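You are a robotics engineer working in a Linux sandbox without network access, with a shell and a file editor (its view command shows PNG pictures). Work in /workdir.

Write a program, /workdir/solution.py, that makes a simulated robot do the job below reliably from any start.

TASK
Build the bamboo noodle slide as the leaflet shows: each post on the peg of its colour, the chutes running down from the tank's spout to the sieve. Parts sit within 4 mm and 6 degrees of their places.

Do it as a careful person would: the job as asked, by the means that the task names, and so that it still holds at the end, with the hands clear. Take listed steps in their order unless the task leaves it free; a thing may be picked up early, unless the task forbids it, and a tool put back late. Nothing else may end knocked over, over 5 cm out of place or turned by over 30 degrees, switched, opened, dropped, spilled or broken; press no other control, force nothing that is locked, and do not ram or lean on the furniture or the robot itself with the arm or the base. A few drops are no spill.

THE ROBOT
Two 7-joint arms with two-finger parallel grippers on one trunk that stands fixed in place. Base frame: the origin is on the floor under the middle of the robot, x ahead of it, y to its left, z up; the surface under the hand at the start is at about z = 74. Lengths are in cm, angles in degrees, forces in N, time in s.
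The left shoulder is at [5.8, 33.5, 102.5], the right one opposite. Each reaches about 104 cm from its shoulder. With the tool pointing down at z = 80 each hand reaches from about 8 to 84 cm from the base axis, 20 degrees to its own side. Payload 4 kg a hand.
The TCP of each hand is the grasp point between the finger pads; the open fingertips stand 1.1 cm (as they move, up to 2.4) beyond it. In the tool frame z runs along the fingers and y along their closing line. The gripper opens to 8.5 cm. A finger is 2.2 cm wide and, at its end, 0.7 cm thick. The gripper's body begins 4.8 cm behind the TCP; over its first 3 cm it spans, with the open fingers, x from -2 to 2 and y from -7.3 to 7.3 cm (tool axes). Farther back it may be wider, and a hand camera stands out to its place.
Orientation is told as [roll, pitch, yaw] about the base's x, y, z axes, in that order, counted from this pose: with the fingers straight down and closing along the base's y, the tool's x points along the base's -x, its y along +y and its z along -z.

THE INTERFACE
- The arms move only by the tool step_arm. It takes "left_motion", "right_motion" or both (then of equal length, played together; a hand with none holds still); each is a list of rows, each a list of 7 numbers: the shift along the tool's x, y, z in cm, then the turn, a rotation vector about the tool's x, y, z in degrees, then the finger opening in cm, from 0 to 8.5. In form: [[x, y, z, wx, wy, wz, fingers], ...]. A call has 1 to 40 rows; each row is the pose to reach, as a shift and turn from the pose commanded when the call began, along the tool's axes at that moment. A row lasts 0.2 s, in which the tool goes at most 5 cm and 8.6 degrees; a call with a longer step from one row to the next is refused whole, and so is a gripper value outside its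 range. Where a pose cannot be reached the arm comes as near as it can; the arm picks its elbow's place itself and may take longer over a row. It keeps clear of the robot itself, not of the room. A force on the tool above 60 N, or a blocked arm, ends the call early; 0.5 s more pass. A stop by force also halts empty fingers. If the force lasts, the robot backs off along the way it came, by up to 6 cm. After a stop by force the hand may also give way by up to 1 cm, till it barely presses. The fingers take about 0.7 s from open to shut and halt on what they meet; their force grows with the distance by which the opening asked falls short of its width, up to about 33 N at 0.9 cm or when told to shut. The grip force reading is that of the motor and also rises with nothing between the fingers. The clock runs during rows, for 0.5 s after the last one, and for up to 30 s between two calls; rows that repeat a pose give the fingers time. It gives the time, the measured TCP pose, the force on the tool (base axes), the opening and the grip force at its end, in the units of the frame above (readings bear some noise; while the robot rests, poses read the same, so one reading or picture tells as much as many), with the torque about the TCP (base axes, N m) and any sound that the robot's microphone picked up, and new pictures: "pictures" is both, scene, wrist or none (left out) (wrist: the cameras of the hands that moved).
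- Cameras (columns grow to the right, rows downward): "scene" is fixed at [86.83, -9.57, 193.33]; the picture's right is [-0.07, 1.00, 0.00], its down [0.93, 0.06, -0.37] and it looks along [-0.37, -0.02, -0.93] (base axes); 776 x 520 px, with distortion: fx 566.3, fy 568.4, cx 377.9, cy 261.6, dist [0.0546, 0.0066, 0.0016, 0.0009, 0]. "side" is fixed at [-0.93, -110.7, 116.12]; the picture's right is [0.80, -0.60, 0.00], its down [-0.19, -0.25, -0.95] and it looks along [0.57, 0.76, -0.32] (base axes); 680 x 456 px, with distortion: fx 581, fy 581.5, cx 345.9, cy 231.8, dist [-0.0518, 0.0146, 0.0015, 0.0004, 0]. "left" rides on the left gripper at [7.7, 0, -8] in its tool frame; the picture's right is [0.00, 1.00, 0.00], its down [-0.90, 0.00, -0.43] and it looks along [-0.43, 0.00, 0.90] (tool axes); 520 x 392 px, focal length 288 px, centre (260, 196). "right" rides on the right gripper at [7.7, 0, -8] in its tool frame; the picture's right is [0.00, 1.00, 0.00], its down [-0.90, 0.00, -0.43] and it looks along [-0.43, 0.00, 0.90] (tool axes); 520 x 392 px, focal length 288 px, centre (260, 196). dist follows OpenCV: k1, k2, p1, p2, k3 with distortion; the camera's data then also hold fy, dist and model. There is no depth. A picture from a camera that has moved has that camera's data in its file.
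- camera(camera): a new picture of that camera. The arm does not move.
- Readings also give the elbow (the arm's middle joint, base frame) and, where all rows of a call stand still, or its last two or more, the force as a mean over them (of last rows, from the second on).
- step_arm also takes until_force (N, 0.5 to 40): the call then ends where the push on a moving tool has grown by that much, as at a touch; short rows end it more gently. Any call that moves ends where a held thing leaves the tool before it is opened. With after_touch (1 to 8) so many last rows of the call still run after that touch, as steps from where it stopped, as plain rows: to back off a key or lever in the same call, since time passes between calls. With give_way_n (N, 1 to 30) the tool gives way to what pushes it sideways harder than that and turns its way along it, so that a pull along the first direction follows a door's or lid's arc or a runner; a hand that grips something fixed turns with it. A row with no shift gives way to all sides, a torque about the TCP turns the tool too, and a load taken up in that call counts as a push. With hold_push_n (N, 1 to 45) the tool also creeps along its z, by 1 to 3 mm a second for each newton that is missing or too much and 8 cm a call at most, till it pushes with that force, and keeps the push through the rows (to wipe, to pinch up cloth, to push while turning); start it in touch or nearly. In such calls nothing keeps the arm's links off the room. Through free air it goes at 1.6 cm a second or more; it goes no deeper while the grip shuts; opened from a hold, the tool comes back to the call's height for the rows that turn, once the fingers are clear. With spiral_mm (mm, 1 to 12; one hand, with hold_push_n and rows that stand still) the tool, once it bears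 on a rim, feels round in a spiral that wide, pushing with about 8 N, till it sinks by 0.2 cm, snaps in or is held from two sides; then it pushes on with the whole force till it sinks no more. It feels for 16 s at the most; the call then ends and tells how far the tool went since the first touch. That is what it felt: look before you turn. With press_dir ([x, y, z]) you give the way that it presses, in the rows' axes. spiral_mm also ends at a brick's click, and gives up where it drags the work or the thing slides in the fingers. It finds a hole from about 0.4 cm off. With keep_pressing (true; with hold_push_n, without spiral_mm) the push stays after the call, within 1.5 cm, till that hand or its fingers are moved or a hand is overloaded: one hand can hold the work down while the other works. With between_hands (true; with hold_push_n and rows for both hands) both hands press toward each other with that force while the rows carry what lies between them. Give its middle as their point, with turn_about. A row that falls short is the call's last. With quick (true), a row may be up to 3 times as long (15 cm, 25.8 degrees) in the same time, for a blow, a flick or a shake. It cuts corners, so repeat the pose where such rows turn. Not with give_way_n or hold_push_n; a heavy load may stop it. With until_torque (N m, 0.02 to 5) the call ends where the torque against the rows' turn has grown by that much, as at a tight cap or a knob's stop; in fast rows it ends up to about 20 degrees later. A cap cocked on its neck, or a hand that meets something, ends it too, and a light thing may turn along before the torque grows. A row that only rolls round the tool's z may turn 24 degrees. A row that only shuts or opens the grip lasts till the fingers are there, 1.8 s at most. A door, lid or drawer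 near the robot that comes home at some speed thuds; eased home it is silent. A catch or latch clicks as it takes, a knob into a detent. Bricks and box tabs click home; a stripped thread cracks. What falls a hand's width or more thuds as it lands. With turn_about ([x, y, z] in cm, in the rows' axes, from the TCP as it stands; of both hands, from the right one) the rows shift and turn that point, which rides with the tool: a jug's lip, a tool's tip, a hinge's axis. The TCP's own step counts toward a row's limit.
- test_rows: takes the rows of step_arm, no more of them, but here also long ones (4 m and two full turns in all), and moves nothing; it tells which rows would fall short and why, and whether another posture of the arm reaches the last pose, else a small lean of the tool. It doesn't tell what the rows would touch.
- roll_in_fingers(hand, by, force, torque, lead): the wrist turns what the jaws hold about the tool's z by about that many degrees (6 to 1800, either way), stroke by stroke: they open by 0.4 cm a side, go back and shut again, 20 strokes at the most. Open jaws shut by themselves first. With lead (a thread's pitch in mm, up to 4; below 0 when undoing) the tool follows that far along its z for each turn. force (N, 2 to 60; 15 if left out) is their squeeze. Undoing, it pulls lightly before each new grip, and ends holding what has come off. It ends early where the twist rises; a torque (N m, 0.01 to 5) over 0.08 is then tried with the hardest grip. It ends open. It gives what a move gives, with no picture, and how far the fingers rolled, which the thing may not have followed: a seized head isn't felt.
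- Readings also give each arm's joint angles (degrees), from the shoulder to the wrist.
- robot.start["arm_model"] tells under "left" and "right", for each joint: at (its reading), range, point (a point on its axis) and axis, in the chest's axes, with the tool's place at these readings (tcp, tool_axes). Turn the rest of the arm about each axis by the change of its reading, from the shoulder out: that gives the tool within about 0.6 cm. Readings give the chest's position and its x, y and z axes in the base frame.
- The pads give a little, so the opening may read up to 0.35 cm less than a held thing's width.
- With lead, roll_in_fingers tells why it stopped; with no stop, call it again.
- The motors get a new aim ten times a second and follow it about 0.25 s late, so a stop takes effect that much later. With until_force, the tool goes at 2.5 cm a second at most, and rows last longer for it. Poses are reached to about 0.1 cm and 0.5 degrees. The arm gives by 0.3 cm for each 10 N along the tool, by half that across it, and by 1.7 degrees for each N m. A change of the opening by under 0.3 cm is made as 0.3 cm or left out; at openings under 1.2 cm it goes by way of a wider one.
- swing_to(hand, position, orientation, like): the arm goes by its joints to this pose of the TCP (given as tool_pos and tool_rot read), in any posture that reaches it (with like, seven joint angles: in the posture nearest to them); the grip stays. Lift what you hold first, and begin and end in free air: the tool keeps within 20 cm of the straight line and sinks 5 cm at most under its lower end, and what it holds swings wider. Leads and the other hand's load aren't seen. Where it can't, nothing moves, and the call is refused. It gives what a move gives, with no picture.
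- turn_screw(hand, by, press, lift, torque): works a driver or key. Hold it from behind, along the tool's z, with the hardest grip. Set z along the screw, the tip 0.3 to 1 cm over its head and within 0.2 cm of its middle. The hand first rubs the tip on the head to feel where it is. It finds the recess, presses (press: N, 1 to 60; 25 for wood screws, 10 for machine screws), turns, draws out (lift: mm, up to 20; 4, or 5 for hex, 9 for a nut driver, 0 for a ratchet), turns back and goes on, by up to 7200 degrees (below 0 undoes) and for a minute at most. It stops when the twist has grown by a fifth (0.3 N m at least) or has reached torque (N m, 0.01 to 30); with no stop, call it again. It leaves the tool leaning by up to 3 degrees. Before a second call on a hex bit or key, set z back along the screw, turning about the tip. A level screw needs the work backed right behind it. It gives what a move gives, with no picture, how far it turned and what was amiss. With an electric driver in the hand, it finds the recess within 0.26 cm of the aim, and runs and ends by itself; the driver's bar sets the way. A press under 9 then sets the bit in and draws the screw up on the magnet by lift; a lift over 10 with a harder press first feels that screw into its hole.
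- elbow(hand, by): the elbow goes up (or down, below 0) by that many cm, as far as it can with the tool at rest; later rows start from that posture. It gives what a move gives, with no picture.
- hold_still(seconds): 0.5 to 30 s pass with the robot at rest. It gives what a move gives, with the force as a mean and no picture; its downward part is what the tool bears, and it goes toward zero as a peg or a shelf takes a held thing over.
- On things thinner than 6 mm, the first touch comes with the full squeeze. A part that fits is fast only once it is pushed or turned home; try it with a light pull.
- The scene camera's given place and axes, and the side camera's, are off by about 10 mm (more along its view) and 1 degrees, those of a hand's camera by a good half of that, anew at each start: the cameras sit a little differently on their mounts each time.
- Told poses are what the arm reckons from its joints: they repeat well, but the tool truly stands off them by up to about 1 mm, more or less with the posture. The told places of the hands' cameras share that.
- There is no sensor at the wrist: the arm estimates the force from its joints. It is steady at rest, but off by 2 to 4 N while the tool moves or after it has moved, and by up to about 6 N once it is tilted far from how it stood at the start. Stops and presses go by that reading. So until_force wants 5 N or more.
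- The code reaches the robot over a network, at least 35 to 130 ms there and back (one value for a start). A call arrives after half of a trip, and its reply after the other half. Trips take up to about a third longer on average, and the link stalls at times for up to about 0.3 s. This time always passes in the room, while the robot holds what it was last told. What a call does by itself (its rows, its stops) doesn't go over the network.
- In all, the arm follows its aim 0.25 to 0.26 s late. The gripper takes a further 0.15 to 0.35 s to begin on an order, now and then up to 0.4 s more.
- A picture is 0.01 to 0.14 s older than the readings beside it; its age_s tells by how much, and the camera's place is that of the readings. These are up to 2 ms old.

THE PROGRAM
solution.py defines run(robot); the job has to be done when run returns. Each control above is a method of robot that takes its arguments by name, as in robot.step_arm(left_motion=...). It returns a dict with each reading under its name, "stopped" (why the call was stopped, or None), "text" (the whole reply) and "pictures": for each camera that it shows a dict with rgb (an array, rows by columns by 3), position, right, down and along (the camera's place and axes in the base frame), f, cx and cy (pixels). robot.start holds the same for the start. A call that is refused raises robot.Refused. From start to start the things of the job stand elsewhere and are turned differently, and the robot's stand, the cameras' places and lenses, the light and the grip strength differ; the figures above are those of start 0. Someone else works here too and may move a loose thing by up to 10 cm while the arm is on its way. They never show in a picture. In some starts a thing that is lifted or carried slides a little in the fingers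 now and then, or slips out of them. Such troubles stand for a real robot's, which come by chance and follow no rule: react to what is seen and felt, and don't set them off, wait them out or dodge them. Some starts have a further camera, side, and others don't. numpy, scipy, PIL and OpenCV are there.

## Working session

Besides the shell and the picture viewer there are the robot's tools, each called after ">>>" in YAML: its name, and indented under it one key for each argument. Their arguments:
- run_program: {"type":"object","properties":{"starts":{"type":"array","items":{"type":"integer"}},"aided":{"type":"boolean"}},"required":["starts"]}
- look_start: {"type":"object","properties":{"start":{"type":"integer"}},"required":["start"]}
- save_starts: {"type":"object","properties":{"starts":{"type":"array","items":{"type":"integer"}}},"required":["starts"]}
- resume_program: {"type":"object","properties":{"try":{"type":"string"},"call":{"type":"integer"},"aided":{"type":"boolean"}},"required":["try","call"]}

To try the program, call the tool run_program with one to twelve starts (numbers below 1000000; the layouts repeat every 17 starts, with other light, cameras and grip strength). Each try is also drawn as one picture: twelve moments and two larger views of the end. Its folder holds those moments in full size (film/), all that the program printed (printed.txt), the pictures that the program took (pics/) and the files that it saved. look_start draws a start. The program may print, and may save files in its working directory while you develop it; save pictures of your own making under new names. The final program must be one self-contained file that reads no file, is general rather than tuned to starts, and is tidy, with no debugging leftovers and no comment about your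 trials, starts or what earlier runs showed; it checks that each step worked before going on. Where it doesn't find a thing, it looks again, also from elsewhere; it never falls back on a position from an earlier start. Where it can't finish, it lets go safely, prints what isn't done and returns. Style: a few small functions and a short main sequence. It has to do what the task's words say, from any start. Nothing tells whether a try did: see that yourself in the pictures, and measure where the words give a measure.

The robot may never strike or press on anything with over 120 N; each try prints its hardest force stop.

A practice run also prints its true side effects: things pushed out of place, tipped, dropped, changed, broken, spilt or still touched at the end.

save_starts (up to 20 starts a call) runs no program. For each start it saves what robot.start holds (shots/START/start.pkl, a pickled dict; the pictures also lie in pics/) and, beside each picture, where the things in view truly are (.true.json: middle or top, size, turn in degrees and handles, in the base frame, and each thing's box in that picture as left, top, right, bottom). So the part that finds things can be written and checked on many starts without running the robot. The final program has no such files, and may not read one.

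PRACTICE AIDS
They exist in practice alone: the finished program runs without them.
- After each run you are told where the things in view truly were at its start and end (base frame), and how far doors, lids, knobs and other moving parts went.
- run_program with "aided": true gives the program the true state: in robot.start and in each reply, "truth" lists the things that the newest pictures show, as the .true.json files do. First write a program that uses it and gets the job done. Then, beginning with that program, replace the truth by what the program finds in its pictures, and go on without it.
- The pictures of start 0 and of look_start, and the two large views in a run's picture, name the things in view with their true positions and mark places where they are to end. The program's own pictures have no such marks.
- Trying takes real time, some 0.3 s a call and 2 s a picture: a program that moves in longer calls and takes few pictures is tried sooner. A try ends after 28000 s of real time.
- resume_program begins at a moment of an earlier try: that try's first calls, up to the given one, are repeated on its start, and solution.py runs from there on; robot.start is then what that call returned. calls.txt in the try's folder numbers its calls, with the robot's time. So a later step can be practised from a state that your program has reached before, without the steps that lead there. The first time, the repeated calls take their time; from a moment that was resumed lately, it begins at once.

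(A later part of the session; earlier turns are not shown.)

View /workdir/v/a.png

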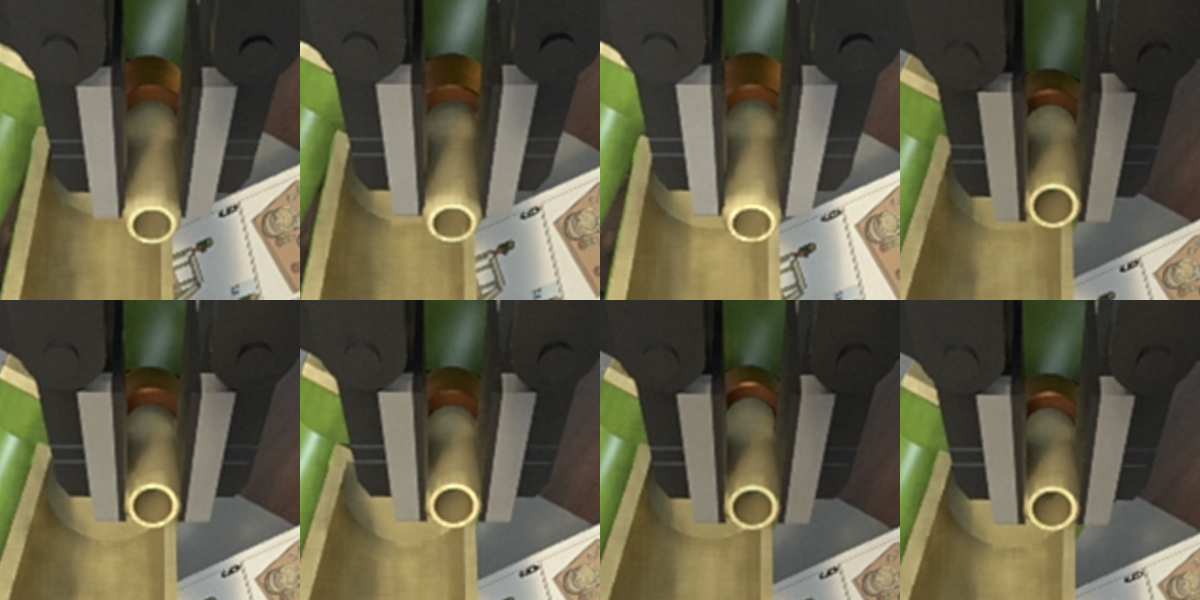

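```bash
cd /workdir && wc -l src/*.py && cat src/h_task.py
```

```text
  225 src/a_geometry.py
  200 src/b_parts.py
  302 src/c_sight.py
  142 src/d_arm.py
  150 src/e_bench.py
  215 src/f_plan.py
  247 src/g_look.py
  366 src/h_task.py
 1847 total


# ---------------------------------------------------------------- handling

TOUCH, PRESS = 6, 12
SLIPS = [shift(z=down) @ turn(y=swivel) for down in (0, 1.2) for swivel in (0, -18, 18)]
HOPS = [(0, 0), (0, 0), *[(0.19, yaw) for yaw in (90, 270, 30, 210, 150, 330)]]


def pick(bench, plan, step):
    """Takes hold of a loose thing after a last look at it, draws it out of the step's place if need be, lifts it."""
    hand, thing, grip = plan.hand, plan.thing, plan.grip
    make_way(bench, hand)
    travel(bench, hand, plan.pick @ shift(z=-BACK), grip.opening)
    view, others = hand.look(), bench.things(thing)
    guesses = [thing.T @ other @ inv(thing.T) for other in (SAME, *thing.shape.lookalikes)]
    change, match = track([thing], [view], others, (0.2, 0.2, 0.05, 1, 1, 1.5), (0.7, 0.7, 0.2, 4, 4, 6), guesses)
    seen = settled(thing.after(change), others)
    snap("measure", view, [seen], others, round(match, 2), gap(thing.T, seen.T))  # DEV
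    grasp, thing.T = seen.T @ inv(thing.T) @ plan.pick, seen.T
    if match < THERE:
        bench.lose(thing)
    recheck(bench, [view], bench.loose)
    if bench.lost or norm(grasp[:3, 3] - plan.pick[:3, 3]) > 0.8 or norm(turn_of(inv(grasp) @ plan.pick)) > 15:
        raise Trouble("things have moved")
    stop = hand.play(np.array([grasp @ shift(z=z) for z in np.linspace(-BACK, 0, 10)]), until_force=8)
    if not stop:
        hand.set_fingers(max(grip.width - 1.2, 0))
    note("grasp", stop, hand.read("gripper_width"), grip.width, hand.read("grip_force"), gap(hand.pose, grasp))  # DEV
    hand.grip = grip
    if stop or not hand.holds:
        let_go(hand)
        bench.lose(thing)
        raise Trouble(f"the fingers missed the {thing.shape.name}")
    bench.remove(thing)
    hand.load = Thing(thing.shape, inv(hand.pose) @ thing.T)
    stuck = norm(thing.centre - moved(bench.goal(step), step.shape.centre)) < 2
    if (stuck and hand.go(shift(*-2 * bench.way(step)) @ hand.pose, 0.6)) or hand.go(shift(z=LIFT) @ hand.pose, 1.5):
        raise Trouble(f"the {thing.shape.name} did not lift")


def let_go(hand):
    """Opens the fingers a little and draws them back."""
    hand.set_fingers(hand.grip.opening)
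    hand.load = None
    hand.go(hand.pose @ shift(z=-BACK), 1.2)


def measure_load(bench, hand, view):
    """Corrects how the load lies in the fingers, in which it may have slid or swivelled."""
    guesses = [hand.pose @ slip @ inv(hand.pose) for slip in SLIPS]
    roll = 2 if hand.load.shape is CHUTE else 0.4
    change, match = track([hand.carried], [view], bench.things(), (0.1, 0.15, 0.08, roll, 1.2, 0.6),
                          (0.6, 0.15, 0.6, 2.5, 8, 2), guesses, hand.pose)
    thing = hand.carried.after(change)
    snap("load", view, [thing], bench.things(), round(match, 2), gap(SAME, inv(hand.pose) @ thing.T @ inv(hand.load.T)), hand.read("gripper_width"))  # DEV
    if match < GONE or not hand.holds:
        raise Trouble(f"the {thing.shape.name} is not in the fingers as it should be")
    hand.load.T = inv(hand.pose) @ thing.T


def measure_site(bench, step, view):
    """Corrects the base with all that is built on it, and then each part that is to carry the step's part."""
    site, load = [bench.base, *bench.built.values()], view.hand.carried
    axes = shift(*bench.goal(step)[:3, 3])
    change, match = track(site, [view], bench.things(*site) + [load], FLAT * 0.2, FLAT * 1.2, axes=axes)
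    snap("site", view, [Thing(t.shape, change @ t.T) for t in site], bench.things(*site) + [load], round(match, 2), gap(axes, change @ axes))  # DEV
    if match < THERE:
        bench.lost.append(bench.base)
        raise Trouble("the base is not where it was")
    bench.move_base(change)
    for thing in [bench.built[k] for k in dict(step.anchors)]:
        others = bench.things(thing) + [load]
        fitted, match = refit(thing, [view], others, FLAT * (0.1, 0.1, 1, 1, 1, 2), thing.T)
        snap("support", view, [fitted], others, round(match, 2), gap(thing.T, fitted.T))  # DEV
        if match > THERE:
            thing.T = fitted.T
        elif match < GONE and shows([view], thing, others):
            bench.lose(thing)
            raise Trouble(f"the {thing.shape.name} is not where it was")


def placement(bench, hand, goal):
    """The tool pose that has the load at a goal, with little turning from where the tool is."""
    poses = goal @ hand.load.shape.spins @ inv(hand.load.T)
    turning = np.array([abs(course_of(hand.side, T)[5] - hand.course[5]) for T in poses]) / 300
    room = Room(bench.things() + bench.lost, margin=0.06)
    pose = room.cheapest(hand.side, poses, strain(hand.side, poses) + turning, hand.grip)[1]
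    if pose is None:
        raise Trouble(f"the {hand.load.shape.name} cannot be placed in this grip")
    return pose


def peek(bench, hand, step, above):
    """A pose at or beside the one given that shows both the load's foot and the parts that are to carry it."""
    def open_to(T, points, blockers):
        eye, ahead = moved(T, CAMERA), moved(inv(T), points) - CAMERA
        inside = np.abs(np.degrees(np.arctan2(-ahead[:, 0], ahead[:, 2])) - CAMERA_SLANT) < 32
        return np.mean(inside & (cast(blockers, eye, unit(points - eye))[0] > norm(points - eye, axis=1)))

    def worth(T):
        load, gripper = Thing(hand.load.shape, T @ hand.load.T), Thing(gripper_of(hand.grip.width), T)
        shown = open_to(T, load.T[:3, 3] + square, bench.built.values()) / 2
        shown += sum(open_to(T, mark + square, [load, gripper]) / len(marks) for mark in marks)
        return shown - 0.02 * norm(T[:3, 3] - above[:3, 3])

    square = np.array([(x, y, 0.3) for x in (-1.2, 1.2) for y in (-1.2, 1.2)])
    marks = [moved(bench.built[k].T, point) for k, point in step.anchors]
    room, boxes = bench.room(), gripper_boxes(hand.grip.width, hand.grip.width)
    poses = [shift(*turn(z=yaw)[:3, 0] * far) @ above for far in (2.5, 4.5, 6.5, 8) for yaw in range(0, 360, 30)]
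    poses = [T for T in poses if slack(hand.side, T) > 6 and min(room.gaps(hand.side, T, boxes, hand.load)) > 1.3]
    return max([above, *poses], key=worth)


def lower_home(hand, place, depth):
    """Lowers the load till it bears, and presses if it catches; tells whether it went in far enough to be let go."""
    def short():
        return hand.pose[2, 3] - place[2, 3]

    stop = hand.go(shift(z=-0.5) @ place, 0.4, until_force=TOUCH)
    note("touch", bool(stop), round(short(), 2), hand.read("contact_force"), gap(place, hand.pose))  # DEV
    if 0.15 < short() < depth - 0.25:
        hand.play([hand.pose] * 4, hold_push_n=PRESS, press_dir=(-UP @ hand.pose[:3, :3]).tolist())
        note("press", round(short(), 2), hand.read("contact_force"), gap(place, hand.pose))  # DEV
    return short() < np.clip(depth - 0.3, 0.3, 0.7) and hand.holds


def on_both_posts(bench, hand, step):
    """Whether both legs of the held chute are home; if one has caught, the chute may settle between loose fingers."""
    legs, shut = [moved(inv(step.T) @ STEPS[k].T, point) for k, point in step.anchors], hand.opening
    for openings in ((), (hand.grip.width + 0.4, shut)):
        for opening in openings:
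            hand.set_fingers(opening)
        measure_load(bench, hand, hand.look())
        note("legs", (moved(hand.carried.T, legs) - moved(bench.goal(step), legs)).ravel())  # DEV
        if (moved(hand.carried.T, legs) - moved(bench.goal(step), legs))[:, 2].max() < 0.45:
            return True
    return False


def length_in_boss(view, spout, way):
    """How much of the spout's leading end the boss hides; copper is a much stronger colour than cane."""
    axis = spout.T[:3, 2] * np.sign(spout.T[:3, 2] @ way)
    spots = view.project(spout.centre + 0.55 * UP + np.arange(2.4, 0.3, -0.05)[:, None] * axis)[0]
    rgb = cv2.remap(view.rgb, spots[None].astype("f4"), None, cv2.INTER_LINEAR)[0]
    strength = 1 - rgb.min(1) / (rgb.max(1) + 1)
    return 0.2 + 0.05 * np.sum(strength > np.median(strength[-8:]) + 0.2)


def slide_home(hand, place, way, depth):
    """Slides the spout in; it starts a little high, as the boss rises when the tank gives way before it."""
    for beyond, rise in ((0.1, 0.1), (0.6, 0), (0.9, -0.1)):
        hand.go(shift(*beyond * way + rise * UP) @ place, 0.3, until_force=TOUCH)
        view = hand.look()
        inside = length_in_boss(view, hand.carried, way)
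        snap("slide", view, [hand.carried], [], beyond, round(inside, 2), hand.read("contact_force"), gap(place, hand.pose))  # DEV
        if inside > depth - 0.25:
            return not hand.go(shift(*0.1 * way) @ place, 0.3) and hand.holds
        if inside < 0.35:
            break
    return False


def insert(bench, hand, step, hop):
    """Measures the load and its place and tries once to bring it home, off the aim by a hop (length and heading)."""
    way = bench.way(step)
    hover = shift(*-way * (step.depth + 1.2))
    travel(bench, hand, peek(bench, hand, step, shift(z=1.2) @ hover @ placement(bench, hand, bench.goal(step))))
    view = hand.look()
    measure_load(bench, hand, view)
    measure_site(bench, step, view)
    aside = hop[0] * turn(*way * hop[1])[:3, :3] @ hand.pose[:3, 1]
    place = shift(*aside) @ hand.pose_for(bench.goal(step))
    travel(bench, hand, hover @ place)
    home = slide_home(hand, place, way, step.depth) if step.shape is SPOUT else lower_home(hand, place, step.depth)
    if home and (step.shape is not CHUTE or on_both_posts(bench, hand, step)):
        return True
    note("MISS", hop)  # DEV
    hand.go(hover @ place, 0.6)
    return False


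def mount(bench, hand, index):
    """Puts the load in its place, lets go and checks that it sits there."""
    step = STEPS[index]
    if not any(insert(bench, hand, step, hop) for hop in HOPS):
        raise Trouble(f"the {step.shape.name} does not go home")
    bench.built[index] = Thing(step.shape, hand.pose_for(bench.goal(step)) @ hand.load.T)
    let_go(hand)
    confirm(bench, index, [hand.look()])


def lower_and_let_go(bench, hand, place):
    """Lowers the load toward a pose of the tool till it, or a fingertip, touches, and notes how it comes to lie."""
    hand.go(shift(z=-0.8) @ place, 0.4, until_force=TOUCH)
    note("down", gap(place, hand.pose))  # DEV
    thing = hand.carried
    let_go(hand)
    bench.add(refit(thing, [hand.look()], bench.things(), (0.4, 0.4, 0.3, 4, 4, 3))[0])


def set_down(bench, hand, spot):
    """Carries the load to a free spot and leaves it there."""
    travel(bench, hand, shift(z=1.5) @ placement(bench, hand, shift(z=1) @ spot))
    with suppress(Trouble):
        measure_load(bench, hand, hand.look())
    place = hand.pose_for(spot)
    if not hand.holds or hand.go(shift(z=1.2) @ place):
        raise Trouble(f"the {hand.load.shape.name} could not be set down")
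    lower_and_let_go(bench, hand, place)


def put_away(bench, hand):
    """Sets the load down on the first free spot that its grip allows: upright, lying, or else as it hangs."""
    shape, room = hand.load.shape, bench.room()
    for rest in (*shape.rests, shape.grounded(hand.carried.T)):
        for spot in free_spots(shape, rest, room, bench.area, hand.carried.centre)[:300]:
            poses = shift(z=1) @ spot @ shape.spins @ inv(hand.load.T)
            if room.cheapest(hand.side, poses, strain(hand.side, poses), hand.grip, 12)[1] is not None:
                return set_down(bench, hand, spot)
    raise Trouble(f"there is no room to set the {shape.name} down")


# ---------------------------------------------------------------- the job

ATTEMPTS = 12


def plan_detour(bench, thing, rest, goal, room):
    """A move to a free spot from which the thing can go on to its goal, if it has one, or be raised further."""
    raised = [inv(rest) @ other for other in thing.shape.rests if other[2, 2] > rest[2, 2] + 0.1]
    best, best_spot = NO_PLAN, None
    for spot in free_spots(thing.shape, rest, bench.room(), bench.area, thing.centre)[:200:5]:
        plan = plan_move(bench.hands, thing, spot, room, bench.whims, False, best.cost)
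        cost = plan.cost + norm(spot[:3, 3] - thing.centre) / 12
        if cost < best.cost and goal is not None:
            onward = [(goal, True)] + [(spot @ change, False) for change in raised]
            cost += min(plan_move(bench.hands, Thing(thing.shape, spot), T, room, bench.whims, firm,
                                  best.cost - cost).cost for T, firm in onward)
        if cost < best.cost:
            best, best_spot = plan._replace(cost=cost - 1), spot
    return best, best_spot


def plan_best(bench, things, goal, ignored=()):
    """The best move of one of the things: straight to the goal, if any, or to a spot if that is much easier."""
    rooms, best = {thing: bench.room(thing, *ignored) for thing in things}, (np.inf, NO_PLAN, None)
    for rest, extra in zip([None, *things[0].shape.rests], (0, 9, 30, 55, 80, 105)):
        for thing, room in rooms.items() if extra < best[0] else ():
            if rest is not None:
                plan, spot = plan_detour(bench, thing, rest, goal, room)
                best = min(best, (plan.cost + extra, plan, spot), key=itemgetter(0))
            elif goal is not None:
                plan = plan_move(bench.hands, thing, goal, room, bench.whims)
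                best = min(best, (plan.cost + 4 * max(bench.setbacks - 2, 0), plan, None), key=itemgetter(0))
    return best[1:]


def walled_in(bench, part):
    """The loose things that no hand could take any more once a part is built."""
    room, around = Room(bench.things(*bench.loose) + [part]), cKDTree(part.skin[:, :2])
    near = [thing for thing in bench.loose if around.query(thing.skin[:, :2])[0].min() < 13]
    return [thing for thing in near if not plan_move(bench.hands, thing, thing.T, room, np.zeros, False).hand]


def next_move(bench, step):
    """What to move next for a step, a part or what is in its way, and the spot for it if not its place."""
    goal, things = bench.goal(step), [thing for thing in bench.loose if thing.shape is step.shape]
    if not things:
        raise Trouble(f"no {step.shape.name} is to be seen")
    part, move = Thing(step.shape, goal), plan_best(bench, things, goal)
    if move[0].hand:
        first = [thing for thing in walled_in(bench, part) if thing is not move[0].thing]
    else:
        wanted = cKDTree(np.vstack([thing.skin for thing in (*things, part)]))
        gaps = {thing: wanted.query(thing.skin)[0].min() for thing in bench.loose if thing not in things}
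        near = sorted((thing for thing in gaps if gaps[thing] < 8), key=gaps.get)
        first = near if near and plan_best(bench, things, goal, near)[0].hand else []
    for plan, spot in itertools.chain((plan_best(bench, [thing], None) for thing in first), [move]):
        if plan.hand:
            return plan, spot
    for thing in things:
        bench.lose(thing)
    raise Trouble(f"the {step.shape.name} cannot be reached")


def empty_hands(bench):
    """Sets down what is still held after some trouble; a load that is gone counts as lost below the hand."""
    for hand in bench.hands:
        if hand.load and hand.holds:
            put_away(bench, hand)
        elif hand.load:
            bench.lose(Thing(hand.load.shape, shift(*hand.carried.centre[:2], TABLE_TOP) @ hand.load.shape.rests[0]))
            hand.load = None


def advance(bench):
    """Makes one move toward the first step of the leaflet that isn't done."""
    if not bench.surveyed:
        survey(bench, scatter=bench.setbacks)
    empty_hands(bench)
    look_for_missing(bench)
    checkpoint(bench, bench.to_do()[0] if bench.to_do() else 18)  # DEV
    for index in bench.to_do()[:1]:
        plan, spot = next_move(bench, STEPS[index])
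        note("plan", index, plan.hand.side, round(plan.cost, 1), desc(plan.thing), course_of(plan.hand.side, plan.pick), course_of(plan.hand.side, plan.place), spot is not None)  # DEV
        pick(bench, plan, STEPS[index])
        if spot is None:
            mount(bench, plan.hand, index)
        else:
            set_down(bench, plan.hand, spot)


def inspect(bench):
    """Looks at the finished slide from all round; a part that sits right vouches for those that carry it."""
    views = look_around(bench, bench.base.centre + 8 * UP, 4, bench.hands, height=32)
    site = [bench.base, *bench.built.values()]
    bench.move_base(fit(site, views, bench.things(*site), FLAT * 0.3)[0])
    for index, thing in list(bench.built.items()):
        if not bench.carries(thing):
            confirm(bench, index, views)


def build(bench, refused):
    """Works through the leaflet, and tries each step again when something goes wrong."""
    attempts = Counter()
    while bench.to_do():
        index = bench.to_do()[0]
        if attempts[index] == ATTEMPTS:
            raise Trouble(f"the {STEPS[index].shape.name} could not be put in its place")
        try:
            advance(bench)
            bench.setbacks = 0
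            if not bench.to_do():
                inspect(bench)
        except (Trouble, refused) as trouble:
            note("TROUBLE", index, trouble)  # DEV
            print(f"Trying again: {trouble}.")
            bench.setbacks += 1
        attempts[index] += 1


def unload(bench, hand):
    """Sets down what a hand holds right below it."""
    if hand.load:
        lower_and_let_go(bench, hand, shift(z=-bench.room().height(hand.carried.skin)) @ hand.pose)


def withdraw(bench, refused):
    """Sets down whatever is held and takes both hands away."""
    for action in (empty_hands, *(partial(last, hand=hand) for last in (unload, park) for hand in bench.hands)):
        try:
            action(bench)
        except (Trouble, refused) as trouble:
            print(f"While withdrawing: {trouble}.")


def run(robot):
    bench = Bench(robot)
    try:
        build(bench, robot.Refused)
    except (Trouble, robot.Refused) as trouble:
        print(f"Stopped: {trouble}.")
    withdraw(bench, robot.Refused)
    left = ", ".join(STEPS[index].shape.name for index in bench.to_do())
    print(f"Not in place: {left}." if left else "The slide is built.")
```

```bash
cd /workdir && cat src/a_geometry.py src/b_parts.py
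```

```text
"""Builds the bamboo noodle slide of the leaflet.

The hand cameras are calibrated on the base, every part is found by fitting its model to the pictures, and each
part is measured again before it is gripped, in the fingers, and once it is in its place. Units: cm, degrees, N.
"""
import itertools
from collections import Counter, namedtuple
from contextlib import suppress
from functools import cached_property, lru_cache, partial
from operator import itemgetter

import cv2
import numpy as np
from numpy.linalg import inv, norm
from scipy import ndimage
from scipy.optimize import least_squares
from scipy.spatial import cKDTree
from scipy.spatial.transform import Rotation

# ---------------------------------------------------------------- frames

UP = np.array([0.0, 0.0, 1.0])
SAME = np.eye(4)


def frame(rotation=np.eye(3), place=(0, 0, 0)):
    T = np.eye(4)
    T[:3, :3], T[:3, 3] = rotation, place
    return T


def shift(x=0.0, y=0.0, z=0.0):
    return frame(place=(x, y, z))


def turn(x=0.0, y=0.0, z=0.0):
    """A turn given as a rotation vector."""
    return frame(cv2.Rodrigues(np.radians([x, y, z], dtype=float))[0])


def turn_of(T):
    return Rotation.from_matrix(T[:3, :3]).as_rotvec(degrees=True)


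def moved(T, points):
    return np.asarray(points, float) @ T[:3, :3].T + T[:3, 3]


def unit(v):
    return v / np.maximum(norm(v, axis=-1, keepdims=True), 1e-9)


def angle(a, b):
    return np.degrees(np.arccos(np.clip(unit(np.asarray(a, float)) @ unit(np.asarray(b, float)), -1, 1)))


def heading(v):
    return np.degrees(np.arctan2(v[1], v[0]))


def nudged(T, step, about=(0, 0, 0)):
    """T shifted by step[:3] and turned by step[3:] (outer axes) about one of its own points."""
    pivot = moved(T, about)
    return shift(*(pivot + step[:3])) @ turn(*step[3:]) @ shift(*-pivot) @ T


def spaced(length, step):
    """Fractions of a length, evenly spread about a step apart."""
    count = max(1, int(np.ceil(length / step)))
    return (np.arange(count) + 0.5) / count


# ---------------------------------------------------------------- solids

GREEN, PALE, WOOD, BOARD, COPPER, BROWN, RED, YELLOW, BLUE, WHITE, GREY, BLACK, CHINA, EDGE = range(1, 15)
FACE = 16  # added to a paint to tell two neighbouring faces of one colour apart


class Box:
    def __init__(self, T, size, paint):
        self.T, self.back, self.half, self.paints = T, inv(T), np.array(size) / 2, [paint]
        self.centre, self.radius = T[:3, 3], norm(self.half)

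    def hit(self, eye, rays):
        """Depth and paint where rays (in the solid's frame) first meet it."""
        rays = np.where(np.abs(rays) < 1e-9, 1e-9, rays)
        middle, reach = -eye / rays, self.half / np.abs(rays)
        enter, leave = (middle - reach).max(1), (middle + reach).min(1)
        return np.where((enter < leave) & (enter > 0), enter, np.inf), np.full(len(rays), self.paints[0])

    def edges(self, eye, step):
        """Points on the lines that may show as edges from the eye, and the lines' directions."""
        points, along = [], []
        for axis, a, b in itertools.product(range(3), (-1, 1), (-1, 1)):
            s = 2 * spaced(2 * self.half[axis], step) - 1
            points.append(np.roll(np.c_[s, a + 0 * s, b + 0 * s], axis, 1) * self.half)
            along.append(np.tile(np.eye(3)[axis], (len(s), 1)))
        return np.vstack(points), np.vstack(along)

    def skin(self, step):
        grid = np.meshgrid(*[np.linspace(-1, 1, int(2 * h / step) + 2) for h in self.half])
        points = np.stack(grid, -1).reshape(-1, 3)
        return points[np.abs(points).max(1) == 1] * self.half


class Lathe:
    """A profile of (radius, height, paint of the next stretch) spun about z; a half one keeps only x > 0.

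    The profile runs outward along the bottom, up the outside and inward along the top.
    """

    def __init__(self, T, profile, half=False):
        self.T, self.back, self.is_half = T, inv(T), half
        self.corners = np.array([p[:2] for p in profile], float)
        self.paints = np.array([p[2] for p in profile[:-1]])
        self.start, self.run = self.corners[:-1], np.diff(self.corners, axis=0)
        self.a, self.b = unit(self.run)[:, 1], -unit(self.run)[:, 0]
        self.c = self.a * self.start[:, 0] + self.b * self.start[:, 1]
        middle = (self.corners[:, 1].min() + self.corners[:, 1].max()) / 2
        self.centre, self.radius = moved(T, (0, 0, middle)), norm(self.corners - (0, middle), axis=1).max()

    def hit(self, eye, rays):
        a, b, (x, y, z) = self.a, self.b, rays.T[:, :, None]
        k = self.c - b * eye[2]
        A = a * a * (x * x + y * y) - (b * z) ** 2
        B = a * a * (eye[0] * x + eye[1] * y) + k * b * z
        C = a * a * (eye[0] ** 2 + eye[1] ** 2) - k * k
        with np.errstate(all="ignore"):
            t = np.where(a == 0, k / np.minimum(b * z, -1e-9), (-B - np.sign(a) * np.sqrt(B * B - A * C)) / A)
            r = np.hypot(eye[0] + t * x, eye[1] + t * y) - self.start[:, 0]
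            h = eye[2] + t * z - self.start[:, 1]
            s = (r * self.run[:, 0] + h * self.run[:, 1]) / (self.run ** 2).sum(1)
            good = (t > 0) & (s >= 0) & (s <= 1) & (np.abs(a * r + b * h) < 1e-3)
            if self.is_half:
                good &= eye[0] + t * x > 0
        t = np.where(good, t, np.inf)
        return t.min(1), self.paints[t.argmin(1)]

    def circle(self, r, z, step):
        w = 2 * np.pi * spaced(2 * np.pi * r, step)
        return np.c_[r * np.cos(w), r * np.sin(w), z + 0 * w], np.c_[-np.sin(w), np.cos(w), 0 * w]

    def edges(self, eye, step):
        lines = [self.circle(r, z, step) for r, z in np.unique(self.corners, axis=0) if r > 0]
        for start, run, a, b, c in zip(self.start, self.run, self.a, self.b, self.c):
            lean, reach = c - b * eye[2], a * np.hypot(eye[0], eye[1])
            for side in (-1, 1) if abs(lean) < abs(reach) else ():
                w = np.arctan2(eye[1], eye[0]) + side * np.arccos(lean / reach)
                plane = np.array([[np.cos(w), np.sin(w), 0], [0, 0, 1]])
                s = spaced(norm(run), step)[:, None]
                lines.append(((start + s * run) @ plane, unit(run @ plane) + 0 * s))
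        points, along = (np.vstack(column) for column in zip(*lines))
        keep = (points[:, 0] > 0) | (not self.is_half)
        return points[keep], along[keep]

    def skin(self, step):
        rings = [start + s * run for start, run in zip(self.start, self.run)
                 for s in np.linspace(0, 1, int(norm(run) / step) + 2)[:-1]] + [self.corners[-1]]
        points = np.vstack([self.circle(r, z, step)[0] for r, z in rings])
        return points[(points[:, 0] > 0) | (not self.is_half)]


class Shape:
    """Solids joined rigidly; it rests at certain tilts, spins change nothing and lookalike turns change little."""

    def __init__(self, name, solids, rests=((0, 0),), spins=(SAME,), grips=(), lookalikes=(), step=0.4):
        self.name, self.solids, self.spins, self.grips = name, solids, np.array(spins), grips
        self.lookalikes, self.paints = lookalikes, list({p % FACE for s in solids for p in s.paints} - {BLACK})
        self.skin = np.vstack([moved(s.T, s.skin(step)) for s in solids])
        self.centre = (self.skin.min(0) + self.skin.max(0)) / 2
        self.radius = norm(self.skin - self.centre, axis=1).max() + 0.1
        self.rests = [self.grounded(turn(*tilt)) for tilt in rests]
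        self.is_round = len(spins) > 2

    def grounded(self, T):
        """The pose T moved so that the shape stands on the origin."""
        return shift(*-moved(T, self.centre)[:2], -moved(T, self.skin)[:, 2].min()) @ T


class Thing:
    """A shape at a pose."""

    def __init__(self, shape, T):
        self.shape, self.T = shape, T

    @property
    def centre(self):
        return moved(self.T, self.shape.centre)

    @property
    def skin(self):
        return moved(self.T, self.shape.skin)

    def after(self, change):
        return Thing(self.shape, change @ self.T)

    def edges(self, eye, step):
        points, along = [], []
        for solid in self.shape.solids:
            T = self.T @ solid.T
            own_points, own_along = solid.edges((eye - T[:3, 3]) @ T[:3, :3], step)
            points.append(moved(T, own_points))
            along.append(own_along @ T[:3, :3].T)
        return np.vstack(points), np.vstack(along)


def passing(eye, rays, ball):
    """Which rays pass through the ball that holds a shape or solid."""
    to = ball.centre - eye
    return np.flatnonzero(to @ to - (rays @ to) ** 2 < ball.radius ** 2)


def cast(things, eye, rays):
    """Depth, paint and index of the thing that each unit ray meets first (inf, 0, -1 where it meets none)."""
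    depth, paint, owner = np.full(len(rays), np.inf), np.zeros(len(rays), int), np.full(len(rays), -1)
    for index, thing in enumerate(things):
        own_eye, own_rays = (eye - thing.T[:3, 3]) @ thing.T[:3, :3], rays @ thing.T[:3, :3]
        near = passing(own_eye, own_rays, thing.shape)
        for solid in thing.shape.solids if len(near) else ():
            some = near[passing(own_eye, own_rays[near], solid)]
            if len(some):
                t, p = solid.hit(moved(solid.back, own_eye), own_rays[some] @ solid.T[:3, :3])
                first = t < depth[some]
                depth[some[first]], paint[some[first]], owner[some[first]] = t[first], p[first], index
    return depth, paint, owner


# ---------------------------------------------------------------- the kit

TABLE_TOP, BASE_TOP, TRAY_TOP = 74.0, 1.6, 0.8
FINGERS_DOWN = turn(y=180)
SPINS = [turn(z=a) for a in range(0, 360, 15)]
PEGS = {RED: [(9.08, -9.08), (-1.92, -9.08)], YELLOW: [(10.5, 6.43), (10.5, -4.57)],
        BLUE: [(-5.02, 8.24), (5.98, 8.24)], WHITE: [(-12.23, 10.84), (-12.23, 5.64)]}
POST_HEIGHTS = {RED: 4.0, YELLOW: 7.8, BLUE: 11.6, WHITE: 15.0}
CUP_RINGS, TUB_RING = [(-3.82, 0.63), (3.98, -0.37)], (-9.23, -7.57)
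SPOUT_HEIGHT = 3.42

Grip = namedtuple("Grip", "T width opening cost firm")


def fingertips(width):
    """How far the fingertips stand beyond the TCP at an opening."""
    return 1.1 + 5.75 * (np.sqrt(1 - ((width / 2 - 0.57) / 5.75) ** 2) - 0.765)


def grips(contact, width, bites, tilts=(0, 15, 30, 45, 60), flips=(0,), gap=0.9, cost=0.0, firm=True):
    """Tool poses that close along the y of a contact frame, from above it or tilted about that y.

    A bite is how far the fingertips reach past the contact. Grips that aren't firm serve only to set a part down.
    """
    return [Grip(contact @ turn(y=tilt) @ turn(z=flip) @ FINGERS_DOWN @ shift(z=bite - fingertips(width)), width,
                 min(width + 2 * gap * share, 8.5), cost + rank + (tilt / 25) ** 2 + 3 * (1 - share), firm)
            for (rank, bite), tilt, flip, share
            in itertools.product(enumerate(bites), sorted({*tilts, *-np.array(tilts)}), flips, (1, 0.5))]


def make_base():
    solids = [Box(shift(z=BASE_TOP / 2), (31.45, 26.25, BASE_TOP), BOARD)]
    for paint, places in PEGS.items():
        for place in places:
            T = shift(*place, BASE_TOP + 0.01)
            solids.append(Lathe(T, [(1.8, 0, paint), (1.25, 0)]))
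            solids.append(Lathe(T, [(0.6, 0, PALE), (0.6, 1.55, PALE), (0.44, 1.8, PALE + FACE), (0, 1.8)]))
    for place, r in [(CUP_RINGS[0], 2.5), (CUP_RINGS[1], 2.5), (TUB_RING, 4.99)]:
        profile = [(r + 0.34, 0, BROWN), (r + 0.34, 0.27, BROWN), (r, 0.27, BROWN), (r, 0)]
        solids.append(Lathe(shift(*place, BASE_TOP), profile))
    return Shape("base", solids, step=0.5)


def make_post(name, band):
    h = POST_HEIGHTS[band]
    profile = [(0, 1.9, BLACK), (0.68, 1.9, BLACK), (0.68, 0, GREEN), (1.19, 0, GREEN), (1.19, 0.5, band),
               (1.24, 0.5, band), (1.24, 1.7, band), (1.19, 1.7, GREEN), (1.19, h, PALE), (0.6, h, PALE + FACE),
               (0.6, h + 0.76, PALE + FACE), (0.45, h + 1, PALE), (0, h + 1)]
    high = grips(shift(z=max(h - 1.8, 2.6)), 2.38, (1.7, 0.8))
    low = [grip for z in 1.9 + (h - 2) * spaced(h - 2, 3) for grip in
           grips(shift(z=z), 2.38, (0.3,), (30, 45, 60), cost=3)]
    lying = [grip for z in h * spaced(h, 1.4) for grip in
             grips(shift(z=z) @ turn(y=90), 2.38, (0.7, 0.3), (0, 25), (0, 180), cost=abs(z / h - 0.5) * 6, firm=False)]
    return Shape(name, [Lathe(SAME, profile)], [(0, 0), (0, 90)], SPINS, high + low + lying)


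def make_chute():
    axis = shift(z=4.27) @ turn(y=4)
    pipe = [(0, -9.5, PALE), (2.1, -9.5, GREEN), (2.1, 9.5, PALE), (1.74, 9.5, PALE + FACE),
            (1.74, -9.1, PALE + FACE), (0, -9.1)]
    solids = [Lathe(axis @ turn(y=90), pipe, half=True), Box(axis @ shift(x=-9.3), (0.4, 3.48, 0.01), PALE)]
    solids += [Box(axis @ shift(y=y), (19, 0.36, 0.01), PALE) for y in (-1.92, 1.92)]
    for x, h in ((-5.5, 2.8), (5.5, 2.05)):
        profile = [(0, 1.3, BLACK), (0.68, 1.3, BLACK), (0.68, 0, GREEN), (1.23, 0, GREEN), (1.23, h, GREEN), (0, h)]
        solids.append(Lathe(shift(x), profile))
    across = [grip for flip in (0, 180) for x, cost in ((-1.6, 0), (-4, 1.5), (4, 3))
              for grip in grips(turn(z=flip) @ shift(x, 0, 4.1), 4.16, (1.5,), (0, 15, 30, 45), gap=0.8, cost=cost)]
    end = grips(axis @ shift(x=-9.3) @ turn(z=90), 0.4, (0.8,), (0, 35, 42), (0, 180), cost=3, firm=False)
    legs = [grip for x, roll in itertools.product((-5.5, 5.5), (79, -79, 130, -130)) for grip in
            grips(shift(x, 0, 0.9) @ turn(x=roll) @ turn(z=90), 2.46, (0.6,), (0,), (0, 180), cost=3, firm=False)]
    return Shape("chute", solids, [(0, 0), (79, 0), (-79, 0), (180, 0)], grips=across + end + legs,
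                 lookalikes=[turn(z=180)])


def make_tank():
    body = [(0, 1.8, GREEN), (2.87, 1.8, GREEN), (2.87, 8, PALE), (2.44, 8, PALE + FACE), (2.44, 2.6, PALE + FACE),
            (0, 2.6)]
    boss = [(0.98, 2.6, COPPER), (0.98, 4.5, COPPER), (0.64, 4.5, BLACK), (0.64, 2.9, BLACK), (0, 2.9)]
    solids = [Lathe(SAME, body), Lathe(shift(z=SPOUT_HEIGHT) @ turn(y=90), boss),
              Box(shift(z=1.62), (2.4, 7.6, 0.36), PALE)]
    solids += [Lathe(shift(y=y), [(0, 0, GREEN), (1.26, 0, GREEN), (1.26, 1.5)]) for y in (-2.6, 2.6)]
    round_about = [grip for spin in SPINS for grip in grips(spin @ shift(z=6.3), 5.78, (1.3, 0.3), (0, 20, 35, 50))]
    toppled = [grip for spin in SPINS for tilt, z in ((85, 5.3), (135, 3.2)) for grip in
               grips(spin @ shift(z=z) @ turn(y=tilt), 5.78, (0.8,), (0,), (0, 180), firm=False)]
    return Shape("tank", solids, [(0, 0), (0, -83), (78, 0), (-78, 0), (180, 0)], grips=round_about + toppled,
                 lookalikes=[turn(z=a) for a in (30, -30, 60, -60, 90, 180)])


def make_lid():
    profile = [(0, 0, PALE), (2.3, 0, PALE), (2.3, 0.6, PALE), (2.9, 0.6, PALE), (2.9, 1.1, PALE), (0.89, 1.1, BROWN),
               (0.89, 2.58, BROWN), (0, 2.58)]
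    knob = grips(shift(z=2.1), 1.78, (0.65, 0.3), (0, 15, 30))
    disc = grips(shift(z=0.85), 5.8, (0.4, 0.1), (0, 15, 30, 45), cost=4)
    toppled = [grip for tilt in (90, 160) for grip in
               grips(shift(z=0.85) @ turn(y=tilt), 5.8, (0.4, 0), (0,), (0, 180), firm=False)]
    return Shape("lid", [Lathe(SAME, profile)], [(0, 0), (0, 38), (0, 145), (0, 180)], SPINS, knob + disc + toppled)


def make_spout():
    profile = [(0, -1, BLACK), (0.38, -1, BLACK), (0.38, -2.6, PALE), (0.48, -2.6, PALE), (0.6, -2.42, PALE),
               (0.6, 2.42, PALE), (0.48, 2.6, PALE), (0.38, 2.6, BLACK), (0.38, 1, BLACK), (0, 1)]
    spins = [spin @ end for spin in SPINS[::2] for end in (SAME, turn(y=180))]
    near_end = [grip for tilt, bites in ((0, (0.38, 0.25)), (15, (0.12,)))
                for grip in grips(shift(z=1.2) @ turn(y=90), 1.2, bites, (tilt,))]
    lengthwise = grips(turn(y=90) @ turn(z=90), 5.2, (0.25, -0.1), (0, 15), cost=3, firm=False)
    return Shape("spout", [Lathe(SAME, profile)], [(0, 90)], spins, near_end + lengthwise)


def make_cup():
    profile = [(0, 0, WHITE), (2.26, 0, CHINA), (2.82, 4.55, WHITE), (2.49, 4.55, CHINA), (1.98, 0.5, CHINA), (0, 0.5)]
    outside = grips(shift(z=3.6), 5.56, (1.2, 0.3))
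    wall = grips(shift(0, 2.6, 4.1) @ turn(x=-7), 0.35, (1.2,), (0, 15), (0, 180), gap=0.6, cost=4)
    toppled = [grip for tilt in (83, 132) for grip in
               grips(shift(z=2.2) @ turn(y=tilt), 5.3, (0.6,), (0,), (0, 180), firm=False)]
    return Shape("cup", [Lathe(SAME, profile)], [(0, 0), (0, 83), (0, 180)], SPINS, outside + wall + toppled)


def make_tub():
    profile = [(0, 0, WOOD), (4.66, 0, WOOD + FACE), (5.01, 4.1, WOOD), (4.38, 4.1, WOOD + FACE), (4.1, 0.7, WOOD),
               (0, 0.7)]
    wall = grips(shift(0, 4.55, 3.1) @ turn(x=-4.7), 0.93, (1.4,), (0, 15, 30), (0, 180))
    return Shape("tub", [Lathe(SAME, profile)], [(0, 0), (180, 0)], SPINS, wall)


def make_sieve():
    profile = [(0, 0, WOOD), (3.1, 0, WOOD), (4.1, 2.38, PALE), (4.78, 2.38, PALE), (4.78, 3.13, PALE),
               (3.84, 3.13, WOOD), (2.8, 0.4, WOOD), (0, 0.4)]
    flange = grips(shift(0, 4.28, 2.8), 1.05, (0.17,), (0, 15), (0, 180), gap=0.7)
    return Shape("sieve", [Lathe(SAME, profile)], [(0, 0), (180, 0)], SPINS, flange)


def make_tray(name, size, studs=()):
    solids = [Box(shift(z=TRAY_TOP / 2), (*size, TRAY_TOP), BROWN)]
    solids += [Box(shift(x, y, TRAY_TOP + h / 2), (long, wide, h), BROWN) for x, y, long, wide, h in studs]
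    return Shape(name, solids, step=0.5)


def make_gripper(width):
    """The fingers and palm as their own camera sees them, a little enlarged."""
    def link(a, b, thick, wide):
        a, b = np.array(a), np.array(b)
        return shift(0, *(a + b) / 2) @ turn(x=-heading((b - a)[::-1])), (wide, thick, norm(b - a) + thick * 0.6)

    y, tip = width / 2, fingertips(width)
    bend = np.arccos((y - 0.57) / 5.75) - np.radians(56.8)
    finger = [(shift(0, y + 0.7, tip - 1.8), (2.6, 1.6, 4.0)), (shift(0, y + 1.55, tip - 4.8), (3.3, 3.2, 2.4)),
              link((1.32, -7.75), (y + 0.75, tip - 4.45), 1.6, 4.2),
              link((y + 2.4, tip - 5.1), (3.06 + 3.17 * np.cos(bend), -8.35 + 3.17 * np.sin(bend)), 1.7, 3.1)]
    boxes = [Box(side @ T, size, BLACK) for T, size in finger for side in (SAME, turn(z=180))]
    return Shape("gripper", boxes + [Box(shift(z=-7.7), (4.3, 7.8, 6.2), BLACK)], step=4)


BASE, CHUTE, TANK, LID, SPOUT = make_base(), make_chute(), make_tank(), make_lid(), make_spout()
CUP, TUB, SIEVE = make_cup(), make_tub(), make_sieve()
POSTS = {band: make_post(f"{name} post", band)
         for name, band in (("white", WHITE), ("blue", BLUE), ("yellow", YELLOW), ("red", RED))}
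STUDS = [(x, y, 0.8, 0.8, 1.1) for x in (5, 11.8) for y in (-9.3, -3.1, 3.1, 9.3)]
TRAYS = [make_tray("post tray", (30, 25), STUDS + [(-11.9, y, 2.5, 0.5, 0.8) for y in (5.3, 8.9)]),
         make_tray("chute tray", (30, 26))]
PAGE = turn(y=30)
LEAFLET = Shape("leaflet", [Box(PAGE @ shift(0.1, 0, 15.6), (0.2, 42, 30), WHITE)], step=0.7)

# A step puts a shape at a pose on the base. It goes in along a way for a depth; its anchors are the points of
# earlier steps' parts that carry it, and it follows them by a share of their offset.
Step = namedtuple("Step", "shape T depth anchors way share", defaults=((), -UP, 1))


def leaflet_steps():
    """The steps in the leaflet's order."""
    def add(*fields):
        steps.append(Step(*fields))
        return len(steps) - 1

    def stand(band):
        return [(add(POSTS[band], shift(*peg, BASE_TOP), 1.8), (0, 0, POST_HEIGHTS[band] + 0.8)) for peg in PEGS[band]]

    def bridge(shape, band, tops, yaw):
        T = shift(*np.mean(PEGS[band], axis=0), BASE_TOP + POST_HEIGHTS[band]) @ turn(z=yaw)
        return add(shape, T, 1.0, tops)

    steps = []
    tub = add(TUB, shift(*TUB_RING, BASE_TOP), 0.3)
    for ring in CUP_RINGS:
        add(CUP, shift(*ring, BASE_TOP), 0.3)
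    add(SIEVE, steps[tub].T @ shift(z=1.78), 2.4, [(tub, (0, 0, 4.1))], -UP, 0.5)
    red, yellow = stand(RED), stand(YELLOW)
    bridge(CHUTE, RED, red, 180)
    bridge(CHUTE, YELLOW, yellow, -90)
    blue, white = stand(BLUE), stand(WHITE)
    bridge(CHUTE, BLUE, blue, 0)
    tank = bridge(TANK, WHITE, white, 0)
    add(LID, steps[tank].T @ shift(z=7.4), 0.6, [(tank, (0, 0, 8))])
    add(SPOUT, steps[tank].T @ shift(5.6, 0, SPOUT_HEIGHT) @ turn(y=90), 1.5,
        [(tank, (x, 0, SPOUT_HEIGHT)) for x in (3, 4.5)], (-1, 0, 0))
    return steps


STEPS = leaflet_steps()
```

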